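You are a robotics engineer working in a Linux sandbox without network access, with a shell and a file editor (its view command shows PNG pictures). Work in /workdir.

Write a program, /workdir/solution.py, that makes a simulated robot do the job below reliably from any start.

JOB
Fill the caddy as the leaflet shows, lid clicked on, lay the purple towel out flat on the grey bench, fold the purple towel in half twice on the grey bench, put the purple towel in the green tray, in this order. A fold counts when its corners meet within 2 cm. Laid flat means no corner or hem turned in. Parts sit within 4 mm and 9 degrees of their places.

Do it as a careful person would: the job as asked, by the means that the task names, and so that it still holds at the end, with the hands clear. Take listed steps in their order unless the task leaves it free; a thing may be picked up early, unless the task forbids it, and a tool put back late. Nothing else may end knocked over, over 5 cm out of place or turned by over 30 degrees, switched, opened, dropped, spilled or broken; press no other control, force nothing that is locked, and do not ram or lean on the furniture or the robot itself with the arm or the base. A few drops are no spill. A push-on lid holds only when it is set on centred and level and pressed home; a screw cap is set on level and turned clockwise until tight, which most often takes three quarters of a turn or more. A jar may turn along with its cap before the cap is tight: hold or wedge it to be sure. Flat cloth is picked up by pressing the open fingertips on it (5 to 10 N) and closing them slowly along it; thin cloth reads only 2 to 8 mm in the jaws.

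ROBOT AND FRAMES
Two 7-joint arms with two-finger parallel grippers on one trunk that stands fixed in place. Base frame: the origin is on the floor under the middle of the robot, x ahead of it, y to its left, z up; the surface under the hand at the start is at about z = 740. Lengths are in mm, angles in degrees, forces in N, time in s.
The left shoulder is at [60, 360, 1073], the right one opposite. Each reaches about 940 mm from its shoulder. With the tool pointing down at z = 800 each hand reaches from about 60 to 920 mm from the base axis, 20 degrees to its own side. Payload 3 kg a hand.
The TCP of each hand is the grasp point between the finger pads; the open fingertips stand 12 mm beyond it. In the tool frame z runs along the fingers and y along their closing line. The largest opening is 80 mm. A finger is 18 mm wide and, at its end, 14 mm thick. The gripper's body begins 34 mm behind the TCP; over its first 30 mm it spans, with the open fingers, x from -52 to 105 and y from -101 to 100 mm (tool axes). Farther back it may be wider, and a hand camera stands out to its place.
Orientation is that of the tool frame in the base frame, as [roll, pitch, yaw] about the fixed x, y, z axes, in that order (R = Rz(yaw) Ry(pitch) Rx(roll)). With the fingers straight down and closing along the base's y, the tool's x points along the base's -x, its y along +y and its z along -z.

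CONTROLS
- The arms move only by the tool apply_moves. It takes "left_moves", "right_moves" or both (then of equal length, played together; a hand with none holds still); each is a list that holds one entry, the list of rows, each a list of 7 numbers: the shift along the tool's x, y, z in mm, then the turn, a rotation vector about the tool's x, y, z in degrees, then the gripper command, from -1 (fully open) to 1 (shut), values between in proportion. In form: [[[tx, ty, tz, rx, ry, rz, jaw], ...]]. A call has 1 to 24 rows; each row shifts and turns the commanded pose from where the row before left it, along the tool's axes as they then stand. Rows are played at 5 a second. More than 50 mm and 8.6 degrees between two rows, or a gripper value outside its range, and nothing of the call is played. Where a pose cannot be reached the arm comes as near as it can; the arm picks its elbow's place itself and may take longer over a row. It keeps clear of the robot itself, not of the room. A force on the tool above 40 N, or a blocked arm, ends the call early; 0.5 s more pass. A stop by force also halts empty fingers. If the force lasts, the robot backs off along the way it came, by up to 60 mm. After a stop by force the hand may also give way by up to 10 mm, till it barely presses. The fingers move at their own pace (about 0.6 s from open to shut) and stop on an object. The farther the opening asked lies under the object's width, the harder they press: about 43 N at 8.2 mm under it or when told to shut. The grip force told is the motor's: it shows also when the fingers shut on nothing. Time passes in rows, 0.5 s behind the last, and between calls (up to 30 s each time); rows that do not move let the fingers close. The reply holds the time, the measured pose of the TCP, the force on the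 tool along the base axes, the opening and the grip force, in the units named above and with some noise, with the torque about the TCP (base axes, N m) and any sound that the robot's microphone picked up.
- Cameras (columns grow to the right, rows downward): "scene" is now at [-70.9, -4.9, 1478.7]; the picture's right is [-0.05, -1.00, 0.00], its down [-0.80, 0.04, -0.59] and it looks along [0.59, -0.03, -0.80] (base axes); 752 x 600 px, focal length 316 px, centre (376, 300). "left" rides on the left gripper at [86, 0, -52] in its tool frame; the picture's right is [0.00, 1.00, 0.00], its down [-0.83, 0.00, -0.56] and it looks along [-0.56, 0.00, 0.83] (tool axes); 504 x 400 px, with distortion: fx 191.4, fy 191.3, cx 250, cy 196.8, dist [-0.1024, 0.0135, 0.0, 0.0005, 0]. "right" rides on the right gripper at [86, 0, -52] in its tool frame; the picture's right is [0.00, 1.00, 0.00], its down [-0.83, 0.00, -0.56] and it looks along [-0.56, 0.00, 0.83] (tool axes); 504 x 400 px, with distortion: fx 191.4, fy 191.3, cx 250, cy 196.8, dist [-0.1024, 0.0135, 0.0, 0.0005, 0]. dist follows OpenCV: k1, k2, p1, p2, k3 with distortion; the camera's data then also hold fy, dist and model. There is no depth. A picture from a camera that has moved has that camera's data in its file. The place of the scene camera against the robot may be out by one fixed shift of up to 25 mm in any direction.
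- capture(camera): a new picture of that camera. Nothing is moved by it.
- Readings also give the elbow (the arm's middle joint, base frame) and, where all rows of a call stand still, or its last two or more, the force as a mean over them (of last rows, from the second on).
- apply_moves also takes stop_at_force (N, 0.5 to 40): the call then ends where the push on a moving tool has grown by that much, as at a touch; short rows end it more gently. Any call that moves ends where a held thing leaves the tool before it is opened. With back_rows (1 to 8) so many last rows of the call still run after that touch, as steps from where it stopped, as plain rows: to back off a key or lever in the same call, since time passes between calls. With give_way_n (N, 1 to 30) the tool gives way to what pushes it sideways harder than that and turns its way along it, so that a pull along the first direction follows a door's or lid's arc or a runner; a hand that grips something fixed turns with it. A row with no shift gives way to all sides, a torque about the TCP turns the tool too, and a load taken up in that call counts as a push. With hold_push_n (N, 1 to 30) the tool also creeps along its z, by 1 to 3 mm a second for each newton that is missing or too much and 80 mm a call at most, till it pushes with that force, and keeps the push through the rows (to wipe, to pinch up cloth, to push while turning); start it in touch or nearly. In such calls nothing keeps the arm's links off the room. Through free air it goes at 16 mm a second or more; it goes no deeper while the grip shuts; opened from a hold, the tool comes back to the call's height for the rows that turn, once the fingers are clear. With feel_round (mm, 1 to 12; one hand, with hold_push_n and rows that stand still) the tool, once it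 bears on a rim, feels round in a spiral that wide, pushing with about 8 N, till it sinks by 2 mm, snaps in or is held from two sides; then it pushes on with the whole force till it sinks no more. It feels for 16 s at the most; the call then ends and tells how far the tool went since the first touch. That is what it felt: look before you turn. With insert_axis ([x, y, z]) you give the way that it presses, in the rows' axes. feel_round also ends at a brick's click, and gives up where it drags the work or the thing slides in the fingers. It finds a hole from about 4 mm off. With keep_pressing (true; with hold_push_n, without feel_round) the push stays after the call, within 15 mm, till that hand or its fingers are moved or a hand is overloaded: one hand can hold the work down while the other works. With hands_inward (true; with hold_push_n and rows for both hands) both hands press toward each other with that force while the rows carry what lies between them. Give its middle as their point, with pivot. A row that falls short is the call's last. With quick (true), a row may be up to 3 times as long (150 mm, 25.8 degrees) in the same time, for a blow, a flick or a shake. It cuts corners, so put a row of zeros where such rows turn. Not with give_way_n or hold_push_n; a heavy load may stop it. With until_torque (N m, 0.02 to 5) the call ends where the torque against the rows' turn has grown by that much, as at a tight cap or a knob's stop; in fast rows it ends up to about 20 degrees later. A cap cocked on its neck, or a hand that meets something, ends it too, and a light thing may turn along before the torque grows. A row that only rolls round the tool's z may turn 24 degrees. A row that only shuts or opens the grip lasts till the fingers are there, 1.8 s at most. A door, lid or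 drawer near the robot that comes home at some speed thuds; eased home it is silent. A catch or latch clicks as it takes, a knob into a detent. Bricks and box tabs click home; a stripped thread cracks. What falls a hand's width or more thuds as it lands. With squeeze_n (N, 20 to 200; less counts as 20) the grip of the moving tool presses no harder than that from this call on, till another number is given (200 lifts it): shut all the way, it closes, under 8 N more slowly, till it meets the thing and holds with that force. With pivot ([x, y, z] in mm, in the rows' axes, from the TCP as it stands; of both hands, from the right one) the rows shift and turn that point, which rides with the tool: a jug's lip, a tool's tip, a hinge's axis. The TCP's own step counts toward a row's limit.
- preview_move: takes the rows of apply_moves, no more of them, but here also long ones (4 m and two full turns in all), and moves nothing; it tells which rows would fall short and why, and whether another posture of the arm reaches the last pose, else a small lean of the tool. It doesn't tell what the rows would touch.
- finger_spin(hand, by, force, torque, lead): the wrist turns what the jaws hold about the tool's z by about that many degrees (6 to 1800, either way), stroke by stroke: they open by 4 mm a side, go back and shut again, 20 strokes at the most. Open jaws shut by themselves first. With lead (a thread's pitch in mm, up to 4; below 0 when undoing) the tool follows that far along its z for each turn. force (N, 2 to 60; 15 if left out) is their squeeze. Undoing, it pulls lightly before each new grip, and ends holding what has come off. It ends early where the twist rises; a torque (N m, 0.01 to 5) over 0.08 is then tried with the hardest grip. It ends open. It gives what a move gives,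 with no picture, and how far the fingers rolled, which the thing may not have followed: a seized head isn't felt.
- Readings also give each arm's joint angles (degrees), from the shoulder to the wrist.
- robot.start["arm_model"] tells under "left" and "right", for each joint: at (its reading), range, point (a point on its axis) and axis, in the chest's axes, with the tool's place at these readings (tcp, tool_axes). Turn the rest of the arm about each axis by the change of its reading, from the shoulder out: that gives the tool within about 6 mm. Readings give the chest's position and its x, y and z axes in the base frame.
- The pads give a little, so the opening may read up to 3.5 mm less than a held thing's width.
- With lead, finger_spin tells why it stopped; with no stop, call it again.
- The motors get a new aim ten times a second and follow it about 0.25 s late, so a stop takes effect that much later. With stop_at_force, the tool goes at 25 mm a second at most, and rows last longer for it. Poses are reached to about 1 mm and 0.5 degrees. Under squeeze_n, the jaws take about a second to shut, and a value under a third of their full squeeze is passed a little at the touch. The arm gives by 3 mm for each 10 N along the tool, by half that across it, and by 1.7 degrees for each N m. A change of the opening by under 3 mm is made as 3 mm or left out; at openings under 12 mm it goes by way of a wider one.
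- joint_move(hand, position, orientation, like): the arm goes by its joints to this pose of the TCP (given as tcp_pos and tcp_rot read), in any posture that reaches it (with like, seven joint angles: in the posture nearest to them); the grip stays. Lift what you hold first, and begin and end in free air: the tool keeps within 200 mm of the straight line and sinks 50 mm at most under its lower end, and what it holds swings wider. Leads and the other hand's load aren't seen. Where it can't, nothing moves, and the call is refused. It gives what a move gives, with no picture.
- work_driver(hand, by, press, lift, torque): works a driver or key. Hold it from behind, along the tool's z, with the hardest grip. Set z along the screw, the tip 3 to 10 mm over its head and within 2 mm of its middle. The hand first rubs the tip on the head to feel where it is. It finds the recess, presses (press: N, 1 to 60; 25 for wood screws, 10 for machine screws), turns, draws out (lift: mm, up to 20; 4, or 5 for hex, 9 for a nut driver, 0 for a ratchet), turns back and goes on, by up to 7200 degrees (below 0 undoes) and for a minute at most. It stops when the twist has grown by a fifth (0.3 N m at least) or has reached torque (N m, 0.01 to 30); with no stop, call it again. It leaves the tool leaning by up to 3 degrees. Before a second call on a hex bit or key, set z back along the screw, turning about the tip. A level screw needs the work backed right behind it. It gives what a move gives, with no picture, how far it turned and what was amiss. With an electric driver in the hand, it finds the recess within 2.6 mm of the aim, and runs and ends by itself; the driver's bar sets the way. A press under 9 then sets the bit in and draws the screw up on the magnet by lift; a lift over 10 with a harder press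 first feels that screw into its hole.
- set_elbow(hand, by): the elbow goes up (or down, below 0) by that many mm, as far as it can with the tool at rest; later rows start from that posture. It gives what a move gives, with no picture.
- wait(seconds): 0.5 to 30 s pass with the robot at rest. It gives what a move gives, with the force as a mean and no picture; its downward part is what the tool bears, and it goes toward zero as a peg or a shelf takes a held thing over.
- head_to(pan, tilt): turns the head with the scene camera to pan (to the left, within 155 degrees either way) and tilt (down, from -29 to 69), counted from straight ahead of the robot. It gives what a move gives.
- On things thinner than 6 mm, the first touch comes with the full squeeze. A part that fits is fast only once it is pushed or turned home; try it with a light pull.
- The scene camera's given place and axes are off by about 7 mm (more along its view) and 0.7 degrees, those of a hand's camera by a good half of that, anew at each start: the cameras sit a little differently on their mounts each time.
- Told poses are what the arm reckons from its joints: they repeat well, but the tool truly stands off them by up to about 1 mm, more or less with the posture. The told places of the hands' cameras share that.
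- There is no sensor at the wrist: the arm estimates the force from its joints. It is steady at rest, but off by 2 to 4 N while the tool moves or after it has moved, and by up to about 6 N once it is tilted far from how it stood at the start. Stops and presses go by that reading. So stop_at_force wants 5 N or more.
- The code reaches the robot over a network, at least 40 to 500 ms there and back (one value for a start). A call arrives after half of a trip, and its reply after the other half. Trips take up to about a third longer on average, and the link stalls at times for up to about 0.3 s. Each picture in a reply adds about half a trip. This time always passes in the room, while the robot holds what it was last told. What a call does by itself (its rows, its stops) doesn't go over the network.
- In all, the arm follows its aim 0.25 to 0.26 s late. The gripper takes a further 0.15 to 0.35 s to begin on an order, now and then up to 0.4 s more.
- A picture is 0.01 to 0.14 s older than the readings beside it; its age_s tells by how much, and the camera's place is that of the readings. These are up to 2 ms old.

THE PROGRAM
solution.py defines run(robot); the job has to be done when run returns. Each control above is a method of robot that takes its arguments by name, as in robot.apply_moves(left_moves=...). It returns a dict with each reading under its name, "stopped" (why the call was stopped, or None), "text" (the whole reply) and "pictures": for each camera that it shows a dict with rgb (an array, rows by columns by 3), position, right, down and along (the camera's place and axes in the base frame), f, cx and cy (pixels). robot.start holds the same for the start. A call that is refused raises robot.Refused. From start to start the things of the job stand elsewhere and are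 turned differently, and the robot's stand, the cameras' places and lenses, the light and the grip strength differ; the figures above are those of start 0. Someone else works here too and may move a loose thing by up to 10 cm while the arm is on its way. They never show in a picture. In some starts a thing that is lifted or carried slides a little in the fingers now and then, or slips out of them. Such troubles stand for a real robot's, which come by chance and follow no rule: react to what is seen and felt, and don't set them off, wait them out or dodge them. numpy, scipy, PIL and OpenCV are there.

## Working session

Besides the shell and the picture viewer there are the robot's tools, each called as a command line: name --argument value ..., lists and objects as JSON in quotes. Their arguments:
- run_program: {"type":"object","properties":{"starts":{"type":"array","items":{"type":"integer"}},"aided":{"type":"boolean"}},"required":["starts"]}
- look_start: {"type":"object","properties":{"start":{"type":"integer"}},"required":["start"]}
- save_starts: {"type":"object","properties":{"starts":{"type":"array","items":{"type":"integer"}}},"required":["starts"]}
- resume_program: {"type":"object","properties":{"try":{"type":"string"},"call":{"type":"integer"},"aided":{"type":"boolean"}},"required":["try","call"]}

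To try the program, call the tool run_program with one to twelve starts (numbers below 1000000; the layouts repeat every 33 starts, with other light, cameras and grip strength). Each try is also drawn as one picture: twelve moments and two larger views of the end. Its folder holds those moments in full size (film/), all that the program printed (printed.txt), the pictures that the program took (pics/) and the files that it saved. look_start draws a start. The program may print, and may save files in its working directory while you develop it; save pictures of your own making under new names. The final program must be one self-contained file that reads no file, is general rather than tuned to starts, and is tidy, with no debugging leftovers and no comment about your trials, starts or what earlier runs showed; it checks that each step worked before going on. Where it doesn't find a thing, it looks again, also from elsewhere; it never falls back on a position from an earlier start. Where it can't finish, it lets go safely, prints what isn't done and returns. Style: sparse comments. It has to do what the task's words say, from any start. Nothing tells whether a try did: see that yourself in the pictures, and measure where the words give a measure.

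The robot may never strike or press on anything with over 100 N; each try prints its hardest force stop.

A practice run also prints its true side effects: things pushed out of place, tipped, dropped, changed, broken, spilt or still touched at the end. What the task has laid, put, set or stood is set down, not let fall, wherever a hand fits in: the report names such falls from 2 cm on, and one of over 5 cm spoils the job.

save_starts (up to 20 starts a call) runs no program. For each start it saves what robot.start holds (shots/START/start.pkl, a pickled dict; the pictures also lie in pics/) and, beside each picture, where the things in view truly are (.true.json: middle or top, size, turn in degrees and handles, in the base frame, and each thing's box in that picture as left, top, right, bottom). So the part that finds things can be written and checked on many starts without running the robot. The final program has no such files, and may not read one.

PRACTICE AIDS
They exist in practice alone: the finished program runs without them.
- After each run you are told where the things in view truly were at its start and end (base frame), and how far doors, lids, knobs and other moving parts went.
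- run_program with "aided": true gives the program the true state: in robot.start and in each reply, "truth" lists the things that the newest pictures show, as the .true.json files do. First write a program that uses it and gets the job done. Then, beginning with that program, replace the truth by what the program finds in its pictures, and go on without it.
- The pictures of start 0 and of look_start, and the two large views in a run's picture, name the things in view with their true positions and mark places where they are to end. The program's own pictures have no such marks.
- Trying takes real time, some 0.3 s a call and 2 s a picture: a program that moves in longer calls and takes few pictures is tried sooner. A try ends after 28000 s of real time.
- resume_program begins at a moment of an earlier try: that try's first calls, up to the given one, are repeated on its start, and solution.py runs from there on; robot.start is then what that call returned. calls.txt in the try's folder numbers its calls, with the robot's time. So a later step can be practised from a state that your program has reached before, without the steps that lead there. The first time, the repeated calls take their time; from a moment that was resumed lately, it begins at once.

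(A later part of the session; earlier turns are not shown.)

```bash
cd /workdir; python3 sum.py 092 | cut -c1-260
```

```text
== 092_start400 
   #80 block pick_up apply  ! stopped in row 2 (right hand): the held thing left the tool
   #228 END t=343 jar [1,0,0] t0; lid [1,0,0] t0; block [0,0,0] t0 y1; bottle [1,1,0] t0 y0; stick [1,3,0] t2; file [0,0,0] t0 y0; brush [-1,0,2] t0; pen [0,0,0] t0
   #253 [339,280] y-1 b6 a1.00 | FLAT 1.0 7.0
   #270 [173,290] y-0 b9 a0.52 sq-0.3 true-0.2 | STRIP right [-4,-15] left [-4,-14] z[3,8] w[169,169] 0.54 16.0
   #280 [172,152] y1 b12 a0.26 | PACK B[-4,-15] C[2,-18] D[0,-9] z[3,5,15,21] spread 18 0.28 34.0
   #293 [169,150] y14 b9 a0.26 | PACK B[-3,-13] C[-4,-16] D[-7,-1] z[7,11,20,26] spread 16 0.28 33.0
   gaps ['[4.2, 4.2]', '[4.8, 4.8]', '[7.6]', '[9.0]'] 
== 092_start401 
   #28 NOTE slid jar 0.16/0.30 [-0.9 -0.3  2.9] [-0.2 -0.1 -0.4]
   #68 TROUBLE block close_look the right hand cannot get to a place to look from
   #68 TROUBLE block find the right hand cannot get to a place to look from
   #68 TROUBLE block install the right hand cannot get to a place to look from
   #98 NOTE lower_in bottle put_in True tries 2 [-0.4  0.9 -0.2]
   #220 TROUBLE block close_look the right hand cannot get to a place to look from
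   #220 TROUBLE block find the right hand cannot get to a place to look from
   #220 TROUBLE block install the right hand cannot get to a place to look from
   #226 TROUBLE block close_look the right hand cannot get to a place to look from
   #226 TROUBLE block find the right hand cannot get to a place to look from
   #226 TROUBLE block install the right hand cannot get to a place to look from
   #232 END t=367 jar [-1,0,0] t0; lid [-1,0,0] t0; block [-102,-194,-24] t0 y89; bottle [-1,0,0] t0 y0; stick [-2,-1,0] t2; file [2,0,0] t3 y0; brush [-1,0,2] t0; pen [-1,0,0] t0
   #257 [339,279] y-1 b6 a0.99 | FLAT 0.99 8.0
   #274 [174,290] y0 b12 a0.52 sq-0.2 true0.0 | STRIP right [-14,-15] left [-13,-10] z[3,4] w[169,168] 0.52 18.0
   #284 [174,154] y2 b15 a0.27 | PACK B[-15,-14] C[-12,-18] D[0,-5] z[3,4,16,23] spread 21 0.27 38.0
   #298 [176,153] y-0 b14 a0.27 | PACK B[-14,-11] C[-12,-15] D[-1,1] z[7,9,22,28] spread 19 0.27 40.0
   #301 Not done: filling the caddy: the right hand cannot get to a place to look from
   gaps ['[4.6, 4.3]', '[4.6, 4.9]', '[7.0]', '[10.1]'] 
== 092_start403 
  looks {'stick': 3}
   #108 NOTE slid bottle 0.26/0.50 [-2.   0.4 -3.2] [-0.1  0.1 -2. ]
   #140 NOTE lower_in bottle put_in True tries 7 [-2.4  0.1  0.9]
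   #272 END t=406 jar [0,0,0] t0; lid [0,0,0] t0; block [0,0,0] t0 y1; bottle [1,0,0] t0 y1; stick [0,2,0] t2; file [3,0,0] t3 y0; brush [0,-1,2] t0; pen [1,3,0] t4
   #297 [339,280] y1 b7 a0.99 | FLAT 1.0 8.0
   #314 [174,290] y1 b11 a0.52 sq0.3 true0.2 | STRIP right [-7,-12] left [-8,-13] z[6,7] w[169,168] 0.53 17.0
   #324 [173,152] y1 b10 a0.27 | PACK B[-8,-12] C[-7,-13] D[-4,-3] z[3,7,18,23] spread 15 0.27 29.0
   #339 [176,152] y-32 b9 a0.28 | PACK B[-5,-9] C[-8,-13] D[-7,-1] z[7,12,22,28] spread 16 0.28 40.0
   gaps ['[4.5, 4.6]', '[4.9, 4.8]', '[7.1]', '[9.9]'] 
== 092_start404 
  looks {'brush': 3, 'pen': 3}
   #129 NOTE lower_in bottle put_in True tries 3 [ 1.1 -0.4 -0.6]
   #227 NOTE lower_in brush put_in False tries 7 [-1.3 -1.4 15.6]
   #284 NOTE lower_in brush put_in False tries 12 [ 3.7  2.4 15.5]
   #364 NOTE lower_in brush put_in False tries 18 [ 7.1 -0.7 15.5]
   #437 END t=513 jar [1,0,0] t0; lid [1,0,0] t0; block [0,0,0] t0 y0; bottle [-1,0,0] t0 y0; stick [-1,-2,0] t2; file [3,0,0] t3 y0; brush [-1,0,2] t0; pen [0,2,0] t3
   #462 [339,280] y-1 b9 a1.00 | FLAT 1.0 7.0
   #479 [174,289] y1 b12 a0.52 sq0.2 true-0.6 | STRIP right [-7,-13] left [-10,-12] z[4,7] w[170,168] 0.53 18.0
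   #489 [173,151] y-0 b9 a0.27 | PACK B[-7,-14] C[-6,-14] D[2,-6] z[3,6,18,24] spread 16 0.27 31.0
   #503 [171,151] y-4 b11 a0.27 | PACK B[-6,-13] C[-7,-16] D[-4,-3] z[7,10,22,29] spread 17 0.28 33.0
   gaps ['[4.5, 4.5]', '[4.5, 4.2]', '[7.2]', '[8.4]'] 
== 092_start409 
   #122 NOTE lower_in bottle put_in True tries 2 [-0.3 -0.1 -0.6]
   #179 NOTE lower_in file put_in True tries 2 [-0.5 -0.8 -0.1]
   #242 END t=399 jar [0,0,0] t0; lid [0,0,0] t0; block [-1,0,0] t0 y0; bottle [0,1,0] t0 y0; stick [-2,-2,0] t4; file [0,-1,0] t0 y0; brush [-1,0,2] t0; pen [-1,0,0] t0
   #267 [339,279] y0 b6 a1.00 | FLAT 1.0 7.0
   #284 [173,288] y0 b9 a0.52 sq-0.1 true0.2 | STRIP right [-14,-11] left [-13,-8] z[3,3] w[169,168] 0.53 19.0
   #294 [177,150] y2 b15 a0.27 | PACK B[-14,-10] C[-9,-13] D[0,1] z[3,3,19,22] spread 18 0.28 38.0
   #307 [175,151] y13 b16 a0.27 | PACK B[-14,-6] C[-10,-11] D[-3,6] z[7,7,23,27] spread 18 0.27 37.0
   gaps ['[4.5, 4.5]', '[4.5, 5.1]', '[7.7]', '[9.6]'] 
== 092_start414 
   #49 NOTE slid lid 0.08/0.53 [1.3 0.  2.6] [-0.6  0.2  4.3]
   #74 block pick_up apply  ! stopped in row 2 (right hand): the held thing left the tool
   #229 END t=295 jar [1,0,0] t0; lid [1,0,0] t0; block [-1,0,0] t0 y0; bottle [0,1,0] t0 y0; stick [0,3,0] t3; file [2,1,0] t3 y0; brush [-1,0,2] t0; pen [-1,0,0] t0
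   #254 [337,281] y0 b9 a0.99 | FLAT 1.0 7.0
   #265 CLEAR fold_across right 7
   #271 [175,291] y0 b11 a0.53 sq-0.1 true-0.2 | STRIP right [-7,-10] left [-8,-11] z[6,7] w[170,169] 0.52 17.0
   #281 [172,153] y1 b12 a0.27 | PACK B[-7,-10] C[-5,-13] D[-5,-1] z[3,7,17,23] spread 14 0.27 28.0
   #295 [175,153] y15 b9 a0.27 | PACK B[-6,-9] C[-8,-12] D[-8,3] z[7,12,22,30] spread 16 0.27 36.0
   gaps ['[4.1, 4.4]', '[4.8, 4.8]', '[6.5]', '[8.5]'] 
== 092_start419 
  looks {'jar': 3}
   #30 jar carry apply  ! stopped in row 5 (right hand): the held thing left the tool
   #30 NOTE slip jar carry [ 536.5 -180.5  813.4] 0.0
   #35 NOTE candidates jar [([478.0, -182.0, 765.0], 0), ([476.0, -180.0, 769.0], 88)] ([478.0, -182.0, 765.0], 0)
   #90 NOTE lower_in jar put_in False tries 7 [-2.4 -0.7 15.6]
   #97 NOTE lower_in jar put_in True tries 2 [1.2 0.1 1. ]
   #285 END t=358 jar [0,-1,0] t0; lid [0,-1,0] t0; block [0,0,0] t0 y0; bottle [0,0,0] t0 y0; stick [-1,2,0] t3; file [0,-1,0] t0 y0; brush [0,-1,2] t0; pen [0,0,0] t0
   #310 [338,280] y-1 b6 a0.99 | FLAT 1.0 7.0
   #327 [173,290] y-0 b12 a0.52 sq-0.3 true-0.4 | STRIP right [-14,-13] left [-15,-11] z[3,3] w[169,168] 0.52 19.0
   #337 [176,147] y1 b13 a0.26 | PACK B[-14,-13] C[-11,-11] D[-1,-5] z[3,4,18,24] spread 19 0.26 38.0
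   #352 [171,146] y9 b14 a0.25 | PACK B[-13,-13] C[-10,-15] D[0,-7] z[7,9,23,30] spread 19 0.27 33.0
   gaps ['[4.6, 4.6]', '[4.5, 4.6]', '[7.0]', '[8.3]'] 
== 092_start427 
  looks {'jar': 3, 'block': 8, 'pen': 3, 'stick': 4, 'brush': 3, 'file': 3}
   #17 CLOSE jar False 0.03 err [-11.4 -26.8  -0.5] tilt 0.0/0 true miss [-72.   -7.  -16.5]
   #21 NOTE candidates jar [([466.0, -187.0, 765.0], 0), ([465.0, -189.0, 768.0], 91)] ([466.0, -188.0, 765.0], 0)
   #48 NOTE lower_in jar put_in True tries 3 [ 2.  -0.4 -0.1]
   #223 NOTE lower_in block put_in False tries 7 [-2.4  0.4 15.8]
   #275 NOTE lower_in block put_in False tries 12 [ 1.  -0.9 15.9]
   #342 NOTE lower_in block put_in False tries 18 [-3.4 -1.3 16.2]
   #401 NOTE slid bottle 0.19/0.47 [-1.2  0.9 -1.8] [ 0.5  0.5 -1. ]
   #472 NOTE lower_in brush put_in True tries 3 [1.7 0.1 0.8]
   #489 END t=771 jar [0,0,0] t0; lid [0,0,0] t0; block [1,1,0] t90 y0; bottle [1,0,0] t0 y-1; stick [-1,2,0] t2; file [2,1,0] t4 y0; brush [0,0,2] t0; pen [0,1,0] t0
   #514 [338,279] y2 b6 a1.00 | FLAT 1.0 8.0
   #531 [174,286] y1 b10 a0.52 sq0.3 true0.8 | STRIP right [-14,-8] left [-11,-7] z[3,4] w[169,168] 0.51 18.0
   #538 CRASH File "solution.py", line 333, in move | reply = self.call("apply_moves", **rows, **options) | File "solution.py", line 1977, in _capped | if self.state['t'] > CAP: raise Cap('time cap') | <run_path>.Cap: time cap
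   gaps ['[4.2, 4.2]', '[4.2, 4.4]', '[6.3]'] 
```

```bash
cd /workdir; wc -l src/*.py; cat src/60_filling.py
```

```text
  228 src/10_core.py
  116 src/20_rig.py
  202 src/30_view.py
  217 src/40_room.py
   57 src/45_search.py
   75 src/50_parts.py
  502 src/60_filling.py
  358 src/70_towel.py
   28 src/80_job.py
 1783 total


FOUND, EASY = 0.38, 60
AS_HELD, SLID = (0.03,) * 6, (3, 0.3, 4, 0.3, 4, 2)
BY_EDGES, BY_SHAFT = (0.7, 0.3, 0.05, 0.3, 0.7, 0.3), (0.05, 0.4, 0.05, 0.5, 0.05, 0.05)
PLAY = {"jar": 1.6, "stick": 1.8, "brush": 1.9, "pen": 2.2}


class Filling:
    """Puts the parts into the caddy with the right hand."""

    def __init__(self, rig, room):
        self.hand, self.room = rig.right, room
        self.caddy, self.holder = make_caddy(), Thing("holder", [Piece(cuboid(15, 54, 0, 22), "white")])
        self.parts = {part.name: part for part in make_parts()}
        self.inside, self.views, self.closest, self.lost_at, self.cleared = {}, [], [], {}, set()
        self.label_known = self.clicked = False

    def look(self, point, turns=()):
        """A picture from this point, by one of the given turns of the tool or else by one that is easy to reach."""
        bearing = heading(point[:2] - self.hand.chain.shoulder[:2])
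        turns = [*turns, *(down(bearing + yaw, pitch) for yaw in (0, 45, -45, 90) for pitch in (20, 35, 5))]
        self.views.append(self.room.look_from(self.hand, [eye_at(point, R) for R in turns]))
        return self.views[-1]

    # -------- the work place

    def survey(self):
        room = self.room
        room.things["unseen"] = [Prism(cuboid(300, 800, 870) + [550, 0, 0])]
        room.floors["board"] = Prism(cuboid(300, 300, BENCH + 8) + [500, -350, 0])
        self.find_caddy([vec(380, y, 1060) for y in (-310, -200, -400, -50)])
        board = self.caddy.pose * Pose([-105, 0, 0])
        room.wall = board.p[1] - 290
        room.floors["board"] = Prism(board(cuboid(165, 120, 0)))
        behind = Pose(vec(self.caddy.pose.p[:2], 0))
        room.things["behind"] = [Prism(behind(cuboid(150, 600, 810) + [235, 300, 0]))]
        room.things["behind"] += [Prism(behind(cuboid(100, 400, top) + [x + 100, 380, 0])) for x, top in ((110, 880), (135, 950), (160, 1010))]
        self.look(board([-100, 20, 270]), [down(0, 15)])
        self.place_parts(board, self.views[-2:])
        room.forget("unseen")
        self.calibrate()
        self.place_parts(self.caddy.pose * Pose([-105, 0, 0]), self.views[-6:-4])

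    def find_caddy(self, stations):
        for station in stations:
            view = self.look(station, [down(0, 10)])
            self.room.floors.pop("caddy", None)
            pose, score = self.caddy.search([view], self.room, [yawed(angle) for angle in range(-90, 90, 6)], (9, 9, 0.3, 0.2, 0.2, 6))
            if score > 0.5:
                return self.set_caddy(pose)
        raise Trouble("the caddy is not to be seen")

    def refind_caddy(self):
        self.find_caddy([self.flat_caddy()([-130, y, 280]) for y in (0, 100)])
        self.track_caddy(self.room.look_from(self.hand, [self.flat_caddy() * Pose([0, 0, 150], down(0, 20))]))

    def set_caddy(self, pose):
        self.caddy.pose = pose
        self.room.floors["caddy"] = Prism(pose(self.caddy.points))
        self.room.seen["caddy"] = [(self.caddy.pieces[0], pose)]
        for name, local in self.inside.items():
            self.room.note(self.parts[name], pose * local)

    def flat_caddy(self):
        return Pose(vec(self.caddy.pose.p[:2], self.room.floors["board"].top), yawed(heading(self.caddy.pose.R[:, 0])))

    def track_caddy(self, view, screens=()):
        screens = [*self.room.screens("caddy"), *screens]
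        pose, score = fit(self.caddy.pieces, self.flat_caddy(), [view], (3, 3, 0.5, 0.2, 0.2, 2), screens, reaches=(5, 2.5, 1.2, 1))
        if score > 0.6:
            self.set_caddy(pose)
        return score > 0.6

    def calibrate(self):
        """Works out how the camera sits on the hand from four views of the caddy."""
        for _ in range(2):
            stations = [Pose([x, y, 142], down(yaw, pitch)) for x, y, yaw, pitch in ((0, -20, -70, 0), (32, 0, 0, 0), (0, 20, 80, 0), (0, 0, 0, 20))]
            views = [self.room.look_from(self.hand, [self.flat_caddy() * pose, self.flat_caddy() * stations[3]]) for pose in stations]
            self.views += views
            for pieces, reaches in ((self.caddy.pieces[:1], (9, 6, 4)), (self.caddy.pieces, (2.5, 1.5, 1))):
                self.caddy.pose, score = fit(pieces, self.flat_caddy(), views, (9, 9, 0.2, 0.1, 0.1, 3), self.room.screens("caddy"), None, reaches, True)
            if score > 0.8:
                return self.set_caddy(self.caddy.pose)
            self.hand.mount = np.zeros(6)
            self.find_caddy([self.caddy.pose([-150, y, 300]) for y in (0, 100)])
        raise Trouble("the caddy cannot be measured")

    def place_parts(self, board, views):
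        """A first idea of where the holder and all the parts stand."""
        room, pins = self.room, [part for part in self.parts.values() if part.pin]
        room.note(self.holder, board * Pose([-136, -60, 0]))
        for _ in range(2):
            for part in pins:
                room.note(part, self.holder.pose * Pose([0, part.socket, 2]))
            room.note(self.holder, fit(self.holder.pieces, self.holder.pose, views, (2, 2, 0.1, 0.1, 0.1, 0.5), room.screens("holder"), reaches=(3, 1.5))[0])
        self.review(views, 1.0)

    def review(self, views, doubt=0.35):
        """Seeks out the loose parts that these views do not show where they were."""
        room = self.room
        for part in (self.parts[name] for name in ("block", "brush", "bottle", "lid", "jar") if name not in self.inside):
            old = fit(part.pieces, part.pose, views, STANDING, room.screens(part.name))[1] if part.name in room.seen else 0
            if old < doubt:
                pose, score = part.search(views, room, part.upright(), STANDING)
                if score > (0.3 if doubt == 1 else max(0.45, old + 0.25)):
                    self.label_known &= part.name != "bottle"
                    room.note(part, pose)

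    def overlook(self):
        view = self.look(self.flat_caddy()([-190, 10, 260]), [down(0, 20)])
        if not self.track_caddy(view):
            self.refind_caddy()
        self.review([view])

    # -------- finding a part

    def measure(self, part, views):
        """The pose that suits these views, near where the part is thought to be, and how well it does."""
        screens, pose = self.room.screens(part.name), part.pose
        if part.pin and pose.tilt < 30:
            return fit(part.pieces, pose, views, IN_SOCKET, screens, Pose(pose([0, 0, 22])), (9, 5, 2.5, 1.2, 1))
        anchor = Pose(pose(part.middle))
        seeds = [pose * Pose([0, 0, 0], yawed(angle)) for angle in ((0, -20, 20) if part.period == 90 and pose.tilt < 30 else (0,))]
        if pose.tilt > 60 and part.pin:
            seeds.append(pose * Pose([0, 0, part.height], turn([180, 0, 0])))
        firm = max((fit(part.pieces, seed, views, STANDING, screens, anchor) for seed in seeds), key=lambda one: one[1])
        loose = fit(part.pieces, firm[0], views, LOOSE, screens, anchor, (9, 6, 3, 1.5, 1))
        return loose if loose[1] > firm[1] + (0.14 if len(views) == 1 else 0.06) else firm

    def close_look(self, part):
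        """Measures a part from above, and from the side too where that is needed."""
        pose, views = part.pose, []
        in_caddy, top = self.room.floors["caddy"].aside(pose.p[None])[0] < 0, pose(part.points)[:, 2].max()
        if part.pin and pose.tilt < 30:
            stations = [(vec(pose.p[:2] + [-65 if in_caddy else 65, y], pose.p[2] + 195), down(0, 10 if in_caddy else 36)) for y in (35, -35)]
        else:
            middle = pose(part.middle)[:2]
            stations = [(vec(middle, top + 105), down(self.hand.yaw, 12)), (vec(middle + [-70 if middle[0] > 400 else 60, 25], top + 100), down(0, 15))]
        for point, R in stations:
            views.append(self.look(point, [R]))
            if in_caddy:
                self.track_caddy(views[-1])
            pose, score = self.measure(part, views)
            if score < 0.15 or score > 0.5 and not in_caddy and pose.tilt < (8 if part.pin else 1):
                break
        if score > FOUND:
            self.closest = views
            self.room.note(part, pose)
        return score > FOUND

    def candidates(self, part, views):
        """Poses in which a part may have come to rest, the likeliest first."""
        room, found = self.room, []
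        seats = [self.caddy.pose * Pose(part.seat)] * (part.name != "lid" or "jar" in self.inside)
        for seat in seats + ([self.holder.pose * Pose([0, part.socket, 2])] if part.pin else []):
            part.pose = seat
            found.append(self.measure(part, views))
        if not part.pin:
            found.append(part.search(views, room, part.upright(), STANDING))
        found = [(pose, score + 0.08) for pose, score in found]
        if part.name not in ("block", "lid"):
            found.append(part.search(views, room, part.toppled(), LOOSE))
        return [pose for pose, score in sorted(found, key=lambda one: -one[1]) if score > 0.33]

    def find(self, part):
        """Looks closely at a part, and all round for it if it is not where it was."""
        room = self.room
        if part.name in room.seen and self.close_look(part):
            return
        self.inside.pop(part.name, None)
        room.forget(part.name)
        self.label_known &= part.name != "bottle"
        stations = [self.flat_caddy()([x, y, 270]) for x, y in ((-170, -40), (-110, 80), (-10, 0), (-200, 120), (-110, 270), (-130, -110))]
        if part.name in self.lost_at:
            place = self.lost_at.pop(part.name)
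            stations = [vec(place + step, BENCH + 230) for step in ([-45, 45], [25, -15])] + stations
        room.things["unseen"] = [Prism(cuboid(300, 800, BENCH + 36 + part.height) + [550, 0, 0])]
        try:
            before = self.look(stations[0], [down(0, 20)])
            for station in stations[1:]:
                views = [before, self.look(station, [down(0, 20)])]
                before = views[1]
                for pose in self.candidates(part, views):
                    room.note(part, pose)
                    if self.close_look(part):
                        return
                    room.forget(part.name)
        finally:
            room.forget("unseen")
        raise Trouble(f"the {part.name} is not to be seen")

    def find_label(self, bottle):
        """Turns the bottle's frame so that the face with the label is the one at -x."""
        label, glass = (np.c_[np.full(21, -12.5), lattice((-7.5, 7.5), heights, step=2.5)] for heights in ((22.5, 27.5), (12, 17)))
        screens, plain = self.room.screens(), set()
        views = [view for view in self.views[-12:] if norm(view.camera().p - bottle.pose.p) < 220]
        for corner in (45, 225, 135, 315, 0, 180, None):
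            for view in views:
                pose, score = fit(bottle.pieces, bottle.pose, [view], (1, 1, 0.1, 0.1, 0.1, 1), self.room.screens("bottle"), reaches=(2,))
                for angle in range(0, 360, 90):
                    points = (pose * Pose([0, 0, 0], yawed(angle)))(np.vstack([label, glass]))
                    pixels = view.pixels(points)
                    upper, lower = np.median(view.sample(view.sat, pixels.reshape(2, -1, 2)), axis=1)
                    if score > 0.33 and lower > 0.5 and area(pixels[hull_order(pixels[:21])]) > 25 and view.shows(points, screens).all():
                        plain |= {angle} if upper > 0.85 * lower else set(range(0, 360, 90)) - {angle} if upper < 0.6 * lower else set()
            if len(plain) == 3:
                self.room.note(bottle, bottle.pose * Pose([0, 0, 0], yawed(540 - sum(plain))))
                self.label_known = True
                return
            if corner is not None:
                plain = plain if len(plain) < 4 else set()
                away = heading(bottle.pose.R[:, 0]) + corner
                views = [self.look(bottle.pose([0, 0, 140]) + vec(105 * toward(away), 0), [down(away + 180, pitch) for pitch in (-10, 10)])]
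        raise Trouble("the bottle's label is not to be seen")

    def targets(self, part):
        """The poses in which a part is rightly in the caddy, in the caddy's frame."""
        seat = part.seat if part.name != "lid" else self.inside["jar"].p + [0, 0, 29]
        return [Pose(seat, yawed(angle)) for angle in part.turns]

    def in_place(self, part, within):
        local = self.caddy.pose.inv() * part.pose
        miss = local(part.middle) - self.targets(part)[0](part.middle)
        askew = abs(wrap(heading(local.R[:, 0]), 360 / len(part.turns))) if part.period else 0
        proven = {"lid": self.clicked, "bottle": self.label_known}.get(part.name, True)
        return proven and norm(miss[:2]) < within and abs(miss[2]) < 3 and max(local.tilt, askew) < 7

    # -------- moving a part

    def strain(self, pose, grasp, but):
        clear = self.room.clearance(pose(gripper_points(grasp.opening)), but)
        facing = wrap(heading(np.cross(pose.R[:, 1], UP)) - 45) + 45
        return np.inf if clear < 1.5 else 15 - min(clear, 15) + 30 * (clear < 3) + 0.02 * abs(facing)

    def awkwardness(self, pose):
        twist = self.room.posture_for(self.hand, [pose.shifted(60 * UP), pose])[1]
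        return 0 if twist < TAME else 4 + twist / 9

    def grasps(self, part):
        lying = part.pose.tilt > 45
        pitches = (45, 60, 75, 90, -45) if lying else (0, 12, 22, 32, 42, 52, -15, -30)
        for pitch, (yaw, shift, width), higher in itertools.product(pitches, part.grasps, (0, 10, 20) if part.pin and not lying else (0,)):
            grasp = Grasp(part, yaw, shift, width, pitch, higher)
            if lying:
                pick = part.pose * grasp.tool
                if abs(pick.R[2, 1]) > 0.12 or pick.R[2, 2] > -0.6:
                    continue
                fingers = pick(gripper_points(grasp.opening))
                grasp.tool = part.pose.inv() * pick.shifted(UP * max(0, (self.room.level(fingers) + 1.2 - fingers[:, 2]).max()))
            yield grasp

    def plan(self, part, goals):
        """The easiest grasp with which the part can be picked up and brought to one of the goals: its cost, itself, and that goal."""
        but, best, tries = [part.name, "jar" if part.name == "lid" else ""], (np.inf, None, None), 0
        picks = [(grasp.cost + self.strain(part.pose * grasp.tool, grasp, [part.name]), grasp) for grasp in self.grasps(part)]
        for cost, grasp in sorted(picks, key=lambda one: one[0]):
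            if cost >= best[0] - 2 or tries > 12:
                break
            pick = part.pose * grasp.tool
            cost += self.awkwardness(pick)
            if cost < best[0]:
                tries += best[1] is not None
                costs = [cost + self.strain(goal * grasp.tool, grasp, but) + 0.02 * norm(pick.offset_to(goal * grasp.tool)[3:]) for goal in goals]
                for i in np.argsort(costs)[:4]:
                    if costs[i] < best[0]:
                        best = min(best, (costs[i] + self.awkwardness(goals[i] * grasp.tool), grasp, goals[i]), key=lambda plan: plan[0])
        return best

    def free_places(self, part, shunned=()):
        if part.pin:
            return [self.holder.pose * Pose([0, part.socket, 2], yawed(angle)) for angle in part.turns]
        board = self.room.floors["board"]
        places = lattice(*zip(board.hull.min(0), board.hull.max(0)), step=12)
        prisms = self.room.obstacles([part.name]) + [self.room.floors["caddy"]]
        spaces = [prism.aside(places) for prism in prisms] + [np.linalg.norm(places - other.pose.p[:2], axis=1) - 170 for other in shunned]
        space = np.min(spaces + [-1.6 * board.aside(places)], axis=0)
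        return [Pose(vec(places[space.argmax()], board.top), yawed(angle)) for angle in ANY_WAY]

    def still_there(self, part, view):
        pose, score = self.measure(part, [*self.closest, view])
        there = score > 0.3 and self.measure(part, [view])[1] > 0.2 and norm(pose(part.middle) - part.pose(part.middle)) < 4
        if there and (part.pin or part.pose.tilt > 1):
            self.room.note(part, pose)
        return there

    def pick_up(self, part, grasp):
        """Returns the part's pose in the tool's frame, or None if it was not caught."""
        hand, room = self.hand, self.room
        pick = part.pose * grasp.tool
        rise = (part.pose(part.points)[:, 2].max() + 12 - pick(gripper_points(0))[:, 2].min()) * UP
        hand.jaws(grasp.opening)
        room.travel(hand, pick.shifted(rise), [pick], 12, [part.name])
        if not self.still_there(part, hand.look()):
            return None
        pick = part.pose * grasp.tool
        hand.settle(pick.shifted(rise))
        if hand.move(pick, stop_at_force=8)["stopped"] and hand.pose.p[2] > pick.p[2] + 3:
            hand.move(pick.shifted(rise))
            return None
        hand.settle(pick)
        held = grasp.tool.inv().shifted(hand.pose.inv()(pick.p) * [1, 0, 1])
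        hand.jaws(grasp.shut, grasp.shut)
        if not grasp.holds(hand):
            self.let_go(part, grasp)
            return None
        self.inside.pop(part.name, None)
        room.forget(part.name)
        hand.load = held(part.points)
        hand.move(pick.shifted((45 if part.pin else 22) * UP), mm=16)
        return held

    def in_hand(self, part, grasp, held, view, spread, slides):
        """The part's pose in the fingers, which squash it a little. One view tells little along its rays, so a slide has to show clearly."""
        tool, squash = view.tool, [1, min(1.0, (self.hand.gap + 1) / grasp.width), 1]
        pieces = [Piece(held.inv()(held(piece.points) * squash), piece.colour) for piece in part.pieces]
        firm, slid = (fit(pieces, tool * held, [view], one, self.room.screens(), tool, (7, 4, 2.5, 1.2, 1)) for one in (spread, SLID))
        if not slides or slid[1] < max(0.3, firm[1] + 0.14):
            return tool.inv() * firm[0] if firm[1] > 0.3 else held
        mark = Pose(np.zeros(3) if part.pin else part.middle)
        slide = (held * mark).offset_to(tool.inv() * slid[0] * mark) * [1, 1, 1, 1, 0.3, 1]
        ray = unit(held(mark.p) - tool.inv()(view.camera().p))
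        return (held * mark).nudged(slide - vec(0.75 * (slide[:3] @ ray) * ray, 0, 0, 0)) * mark.inv()

    def let_go(self, part, grasp):
        hand = self.hand
        hand.load = np.empty((0, 3))
        hand.move((hand.pose.shifted(0.3 * UP), hand.opening), *[(hand.pose.shifted(0.3 * UP), grasp.opening)] * 3)
        hand.move(hand.aim.shifted((part.height - part.grip + 20) * UP), mm=20)

    def carry(self, part, grasp, put, height):
        """Brings the held part that high over where it is to go, and tells whether it got there."""
        for _ in range(3):
            if not grasp.holds(self.hand):
                raise Slip
            try:
                reply = self.room.travel(self.hand, put.shifted(height * UP), [put], 12, ["jar"] * (part.name == "lid"), 30)
            except Trouble:
                break
            if reply and not reply["stopped"] and grasp.holds(self.hand):
                return True
        return False

    def lower_in(self, put, depth, slack, tries, play):
        """Lowers the held part into a hole. Where it meets the rim, it tries next where the hole most likely is."""
        hand, sideways = self.hand, unit(put.R[:2, 1])
        axes, steps = np.array([across(sideways), sideways]), lattice((-10, 10), (-6, 6), step=0.4)
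        odds = (1 + ((steps / [2.5, 0.75 * play]) ** 2).sum(1)) ** -2
        for _ in range(tries):
            step = steps[odds.argmax()]
            trial = put.shifted(vec(step @ axes, 0))
            hand.move(trial.shifted((depth + 4) * UP))
            hand.settle(trial.shifted((depth + 4) * UP), 0.5)
            hand.move(*[trial.shifted(height * UP) for height in vec(depth + np.arange(2.5, -4, -1.2), -1)], mm=3, stop_at_force=6)
            miss = hand.pose.p - put.p
            if miss[2] < slack:
                return True
            odds *= 1 - 0.97 * np.exp(-np.linalg.norm((steps - axes @ miss[:2]) / [0.92 * play, 1.08 * play], axis=1) ** 3)
            odds[np.linalg.norm(steps - step, axis=1) < 0.5] *= 0.3
            hand.move(hand.aim.at_height(put.p[2] + depth + 4), mm=8)
        return False

    def set_down(self, part, grasp, held, goals):
        """Puts the held part at the first of these places that takes it."""
        for goal in goals:
            put, socket = goal * held.inv(), part.pin and goal.tilt < 30
            if self.carry(part, grasp, put, 28 if socket else 12) and (not socket or self.lower_in(put, 20, 8, 20, 1.2)):
                if not socket:
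                    self.hand.move(put.shifted(-4 * UP), mm=4, stop_at_force=6)
                self.room.note(part, goal)
                return self.let_go(part, grasp)

    def put_in(self, part, grasp, held, target):
        """Returns whether the part has gone in and is let go."""
        hand, room, lid = self.hand, self.room, part.name == "lid"
        depth = 9 if lid else part.depth
        if part.pin:
            held = self.in_hand(part, grasp, held, hand.look(), BY_EDGES if part.period else BY_SHAFT, False)
        for attempt, tries in enumerate((7, 12, 18)):
            if not self.carry(part, grasp, self.caddy.pose * target * held.inv(), depth + (20 if part.pin else 6)):
                return False
            view = hand.look()
            if not self.track_caddy(view, [(piece, view.tool * held) for piece in part.pieces if piece.solid]):
                self.refind_caddy()
                continue
            # The foot of a tall part shows badly, so a slide of it is believed only once the hole has been missed.
            seen = self.in_hand(part, grasp, held, view, AS_HELD, part.height < 70 or attempt == 1)
            held = seen if part.height < 70 else held
            slack = 2 if part.name == "block" and not attempt else 0.4 * depth
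            if self.lower_in(self.caddy.pose * target * seen.inv(), depth, slack, 1 if lid else tries, PLAY.get(part.name, 1.2)) or lid:
                break
        else:
            return False
        if lid:
            self.press_lid()
        if not grasp.holds(hand):
            raise Slip
        if part.name == "stick":
            self.lean(hand.pose * seen)
        self.inside[part.name] = target
        room.note(part, self.caddy.pose * target)
        self.let_go(part, grasp)
        return True

    def press_lid(self):
        hand = self.hand
        way = (hand.aim.R.T @ -UP).tolist()
        self.clicked = "snap" in hand.move(*[hand.aim] * 12, hold_push_n=28, insert_axis=way)["text"]
        if not self.clicked:
            hand.move(hand.pose.shifted(UP))
            self.clicked = "snap" in hand.move(*[hand.aim] * 4, hold_push_n=28, feel_round=4, insert_axis=way)["text"]

    def lean(self, stick):
        """Rests the stick lightly against the side of its wide hole, so that it cannot fall over to the far side."""
        hand = self.hand
        sideways = hand.pose.R[:, 1]
        rim = Pose(stick([0, 0, 24]))
        leant = rim * Pose(2.3 * sideways, turn(1.3 * np.cross(UP, sideways))) * rim.inv() * hand.pose
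        hand.move(hand.pose.shifted(2.5 * UP), leant.shifted(2.5 * UP), leant, leant)

    def transfer(self, part, grasp, goal, for_good):
        """Moves a part into the caddy or aside. Returns whether it was bound for the caddy but had to be put back."""
        origin = part.pose
        try:
            held = self.pick_up(part, grasp)
            if held is not None and not (for_good and self.put_in(part, grasp, held, self.caddy.pose.inv() * goal)):
                places = sorted(self.free_places(part), key=lambda place: self.strain(place * held.inv(), grasp, [part.name]))
                self.set_down(part, grasp, held, [origin if for_good else goal, *places[:3], origin])
                return for_good
        except Slip:
            self.lost_at[part.name] = self.hand.pose.p[:2]
        finally:
            if len(self.hand.load):
                if grasp.holds(self.hand):
                    self.hand.move(self.hand.aim.at_height(BENCH + 10), mm=5, stop_at_force=6)
                self.let_go(part, grasp)
        return False

    def make_room(self, part):
        """Takes the nearest loose thing away from a part that is hemmed in. A pin can only go into the caddy."""
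        distances = {other: norm(other.pose.p - part.pose.p) for other in self.parts.values()
                     if other is not part and other.name in self.room.seen and other.name not in self.inside and other not in self.cleared}
        other = min(distances, key=distances.get, default=None)
        if other is None or distances[other] > 170:
            return False
        self.cleared.add(other)
        if other.pin:
            self.install(other)
        else:
            self.find(other)
            cost, grasp, goal = self.plan(other, self.free_places(other, [part]))
            if cost < EASY:
                self.transfer(other, grasp, goal, False)
        return True

    def install(self, part):
        """Takes the part to its pocket if that can be done in one go, else first to a place where it is easier to grasp."""
        if part.name == "lid" and "jar" not in self.inside:
            raise Trouble("the jar is not in the caddy")
        self.overlook()
        detour = 12
        for tries_left in range(8, -1, -1):
            self.find(part)
            if part.name == "bottle" and part.pose.tilt < 30 and not self.label_known:
                self.find_label(part)
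            if self.in_place(part, 4.1 - 0.1 * tries_left):
                self.inside[part.name] = self.caddy.pose.inv() * part.pose
                return
            direct = aside = np.inf, None, None
            if part.name != "bottle" or self.label_known:
                direct = self.plan(part, [self.caddy.pose * target for target in self.targets(part)])
            if direct[0] > min(40, 28 + detour):
                aside = self.plan(part, self.free_places(part))
            for_good = direct[0] <= aside[0] + detour
            cost, grasp, goal = direct if for_good else aside
            if tries_left and not (cost > EASY and self.make_room(part)):
                if grasp is None:
                    raise Trouble(f"there is no room to grasp the {part.name}")
                detour += 80 * (not for_good) - 30 * self.transfer(part, grasp, goal, for_good)
        raise Trouble(f"the {part.name} does not sit in its place")

    def disturbed(self):
        """The parts that no longer show where they were put."""
        views = [self.look(self.caddy.pose([x, y, 215]), [down(0, 15)]) for x, y in ((-75, -35), (-75, 35))]
        self.track_caddy(views[-1])
        placed = [self.parts[name] for name in self.inside if name != "jar" or "lid" not in self.inside]
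        return [part for part in placed if fit(part.pieces, part.pose, views, IN_SOCKET, self.room.screens(part.name), reaches=(2, 1))[1] < 0.3]

    def run(self):
        self.survey()
        waiting, troubles = list(self.parts.values()), {}
        for _ in range(3):
            for part in waiting[:]:
                try:
                    self.install(part)
                    waiting.remove(part)
                except Trouble as trouble:
                    troubles[part.name] = str(trouble)
            waiting += [part for part in self.disturbed() if part not in waiting]
            if not waiting:
                return
        raise Trouble(", ".join(troubles.get(part.name, f"the {part.name} may be out of place") for part in waiting))
```

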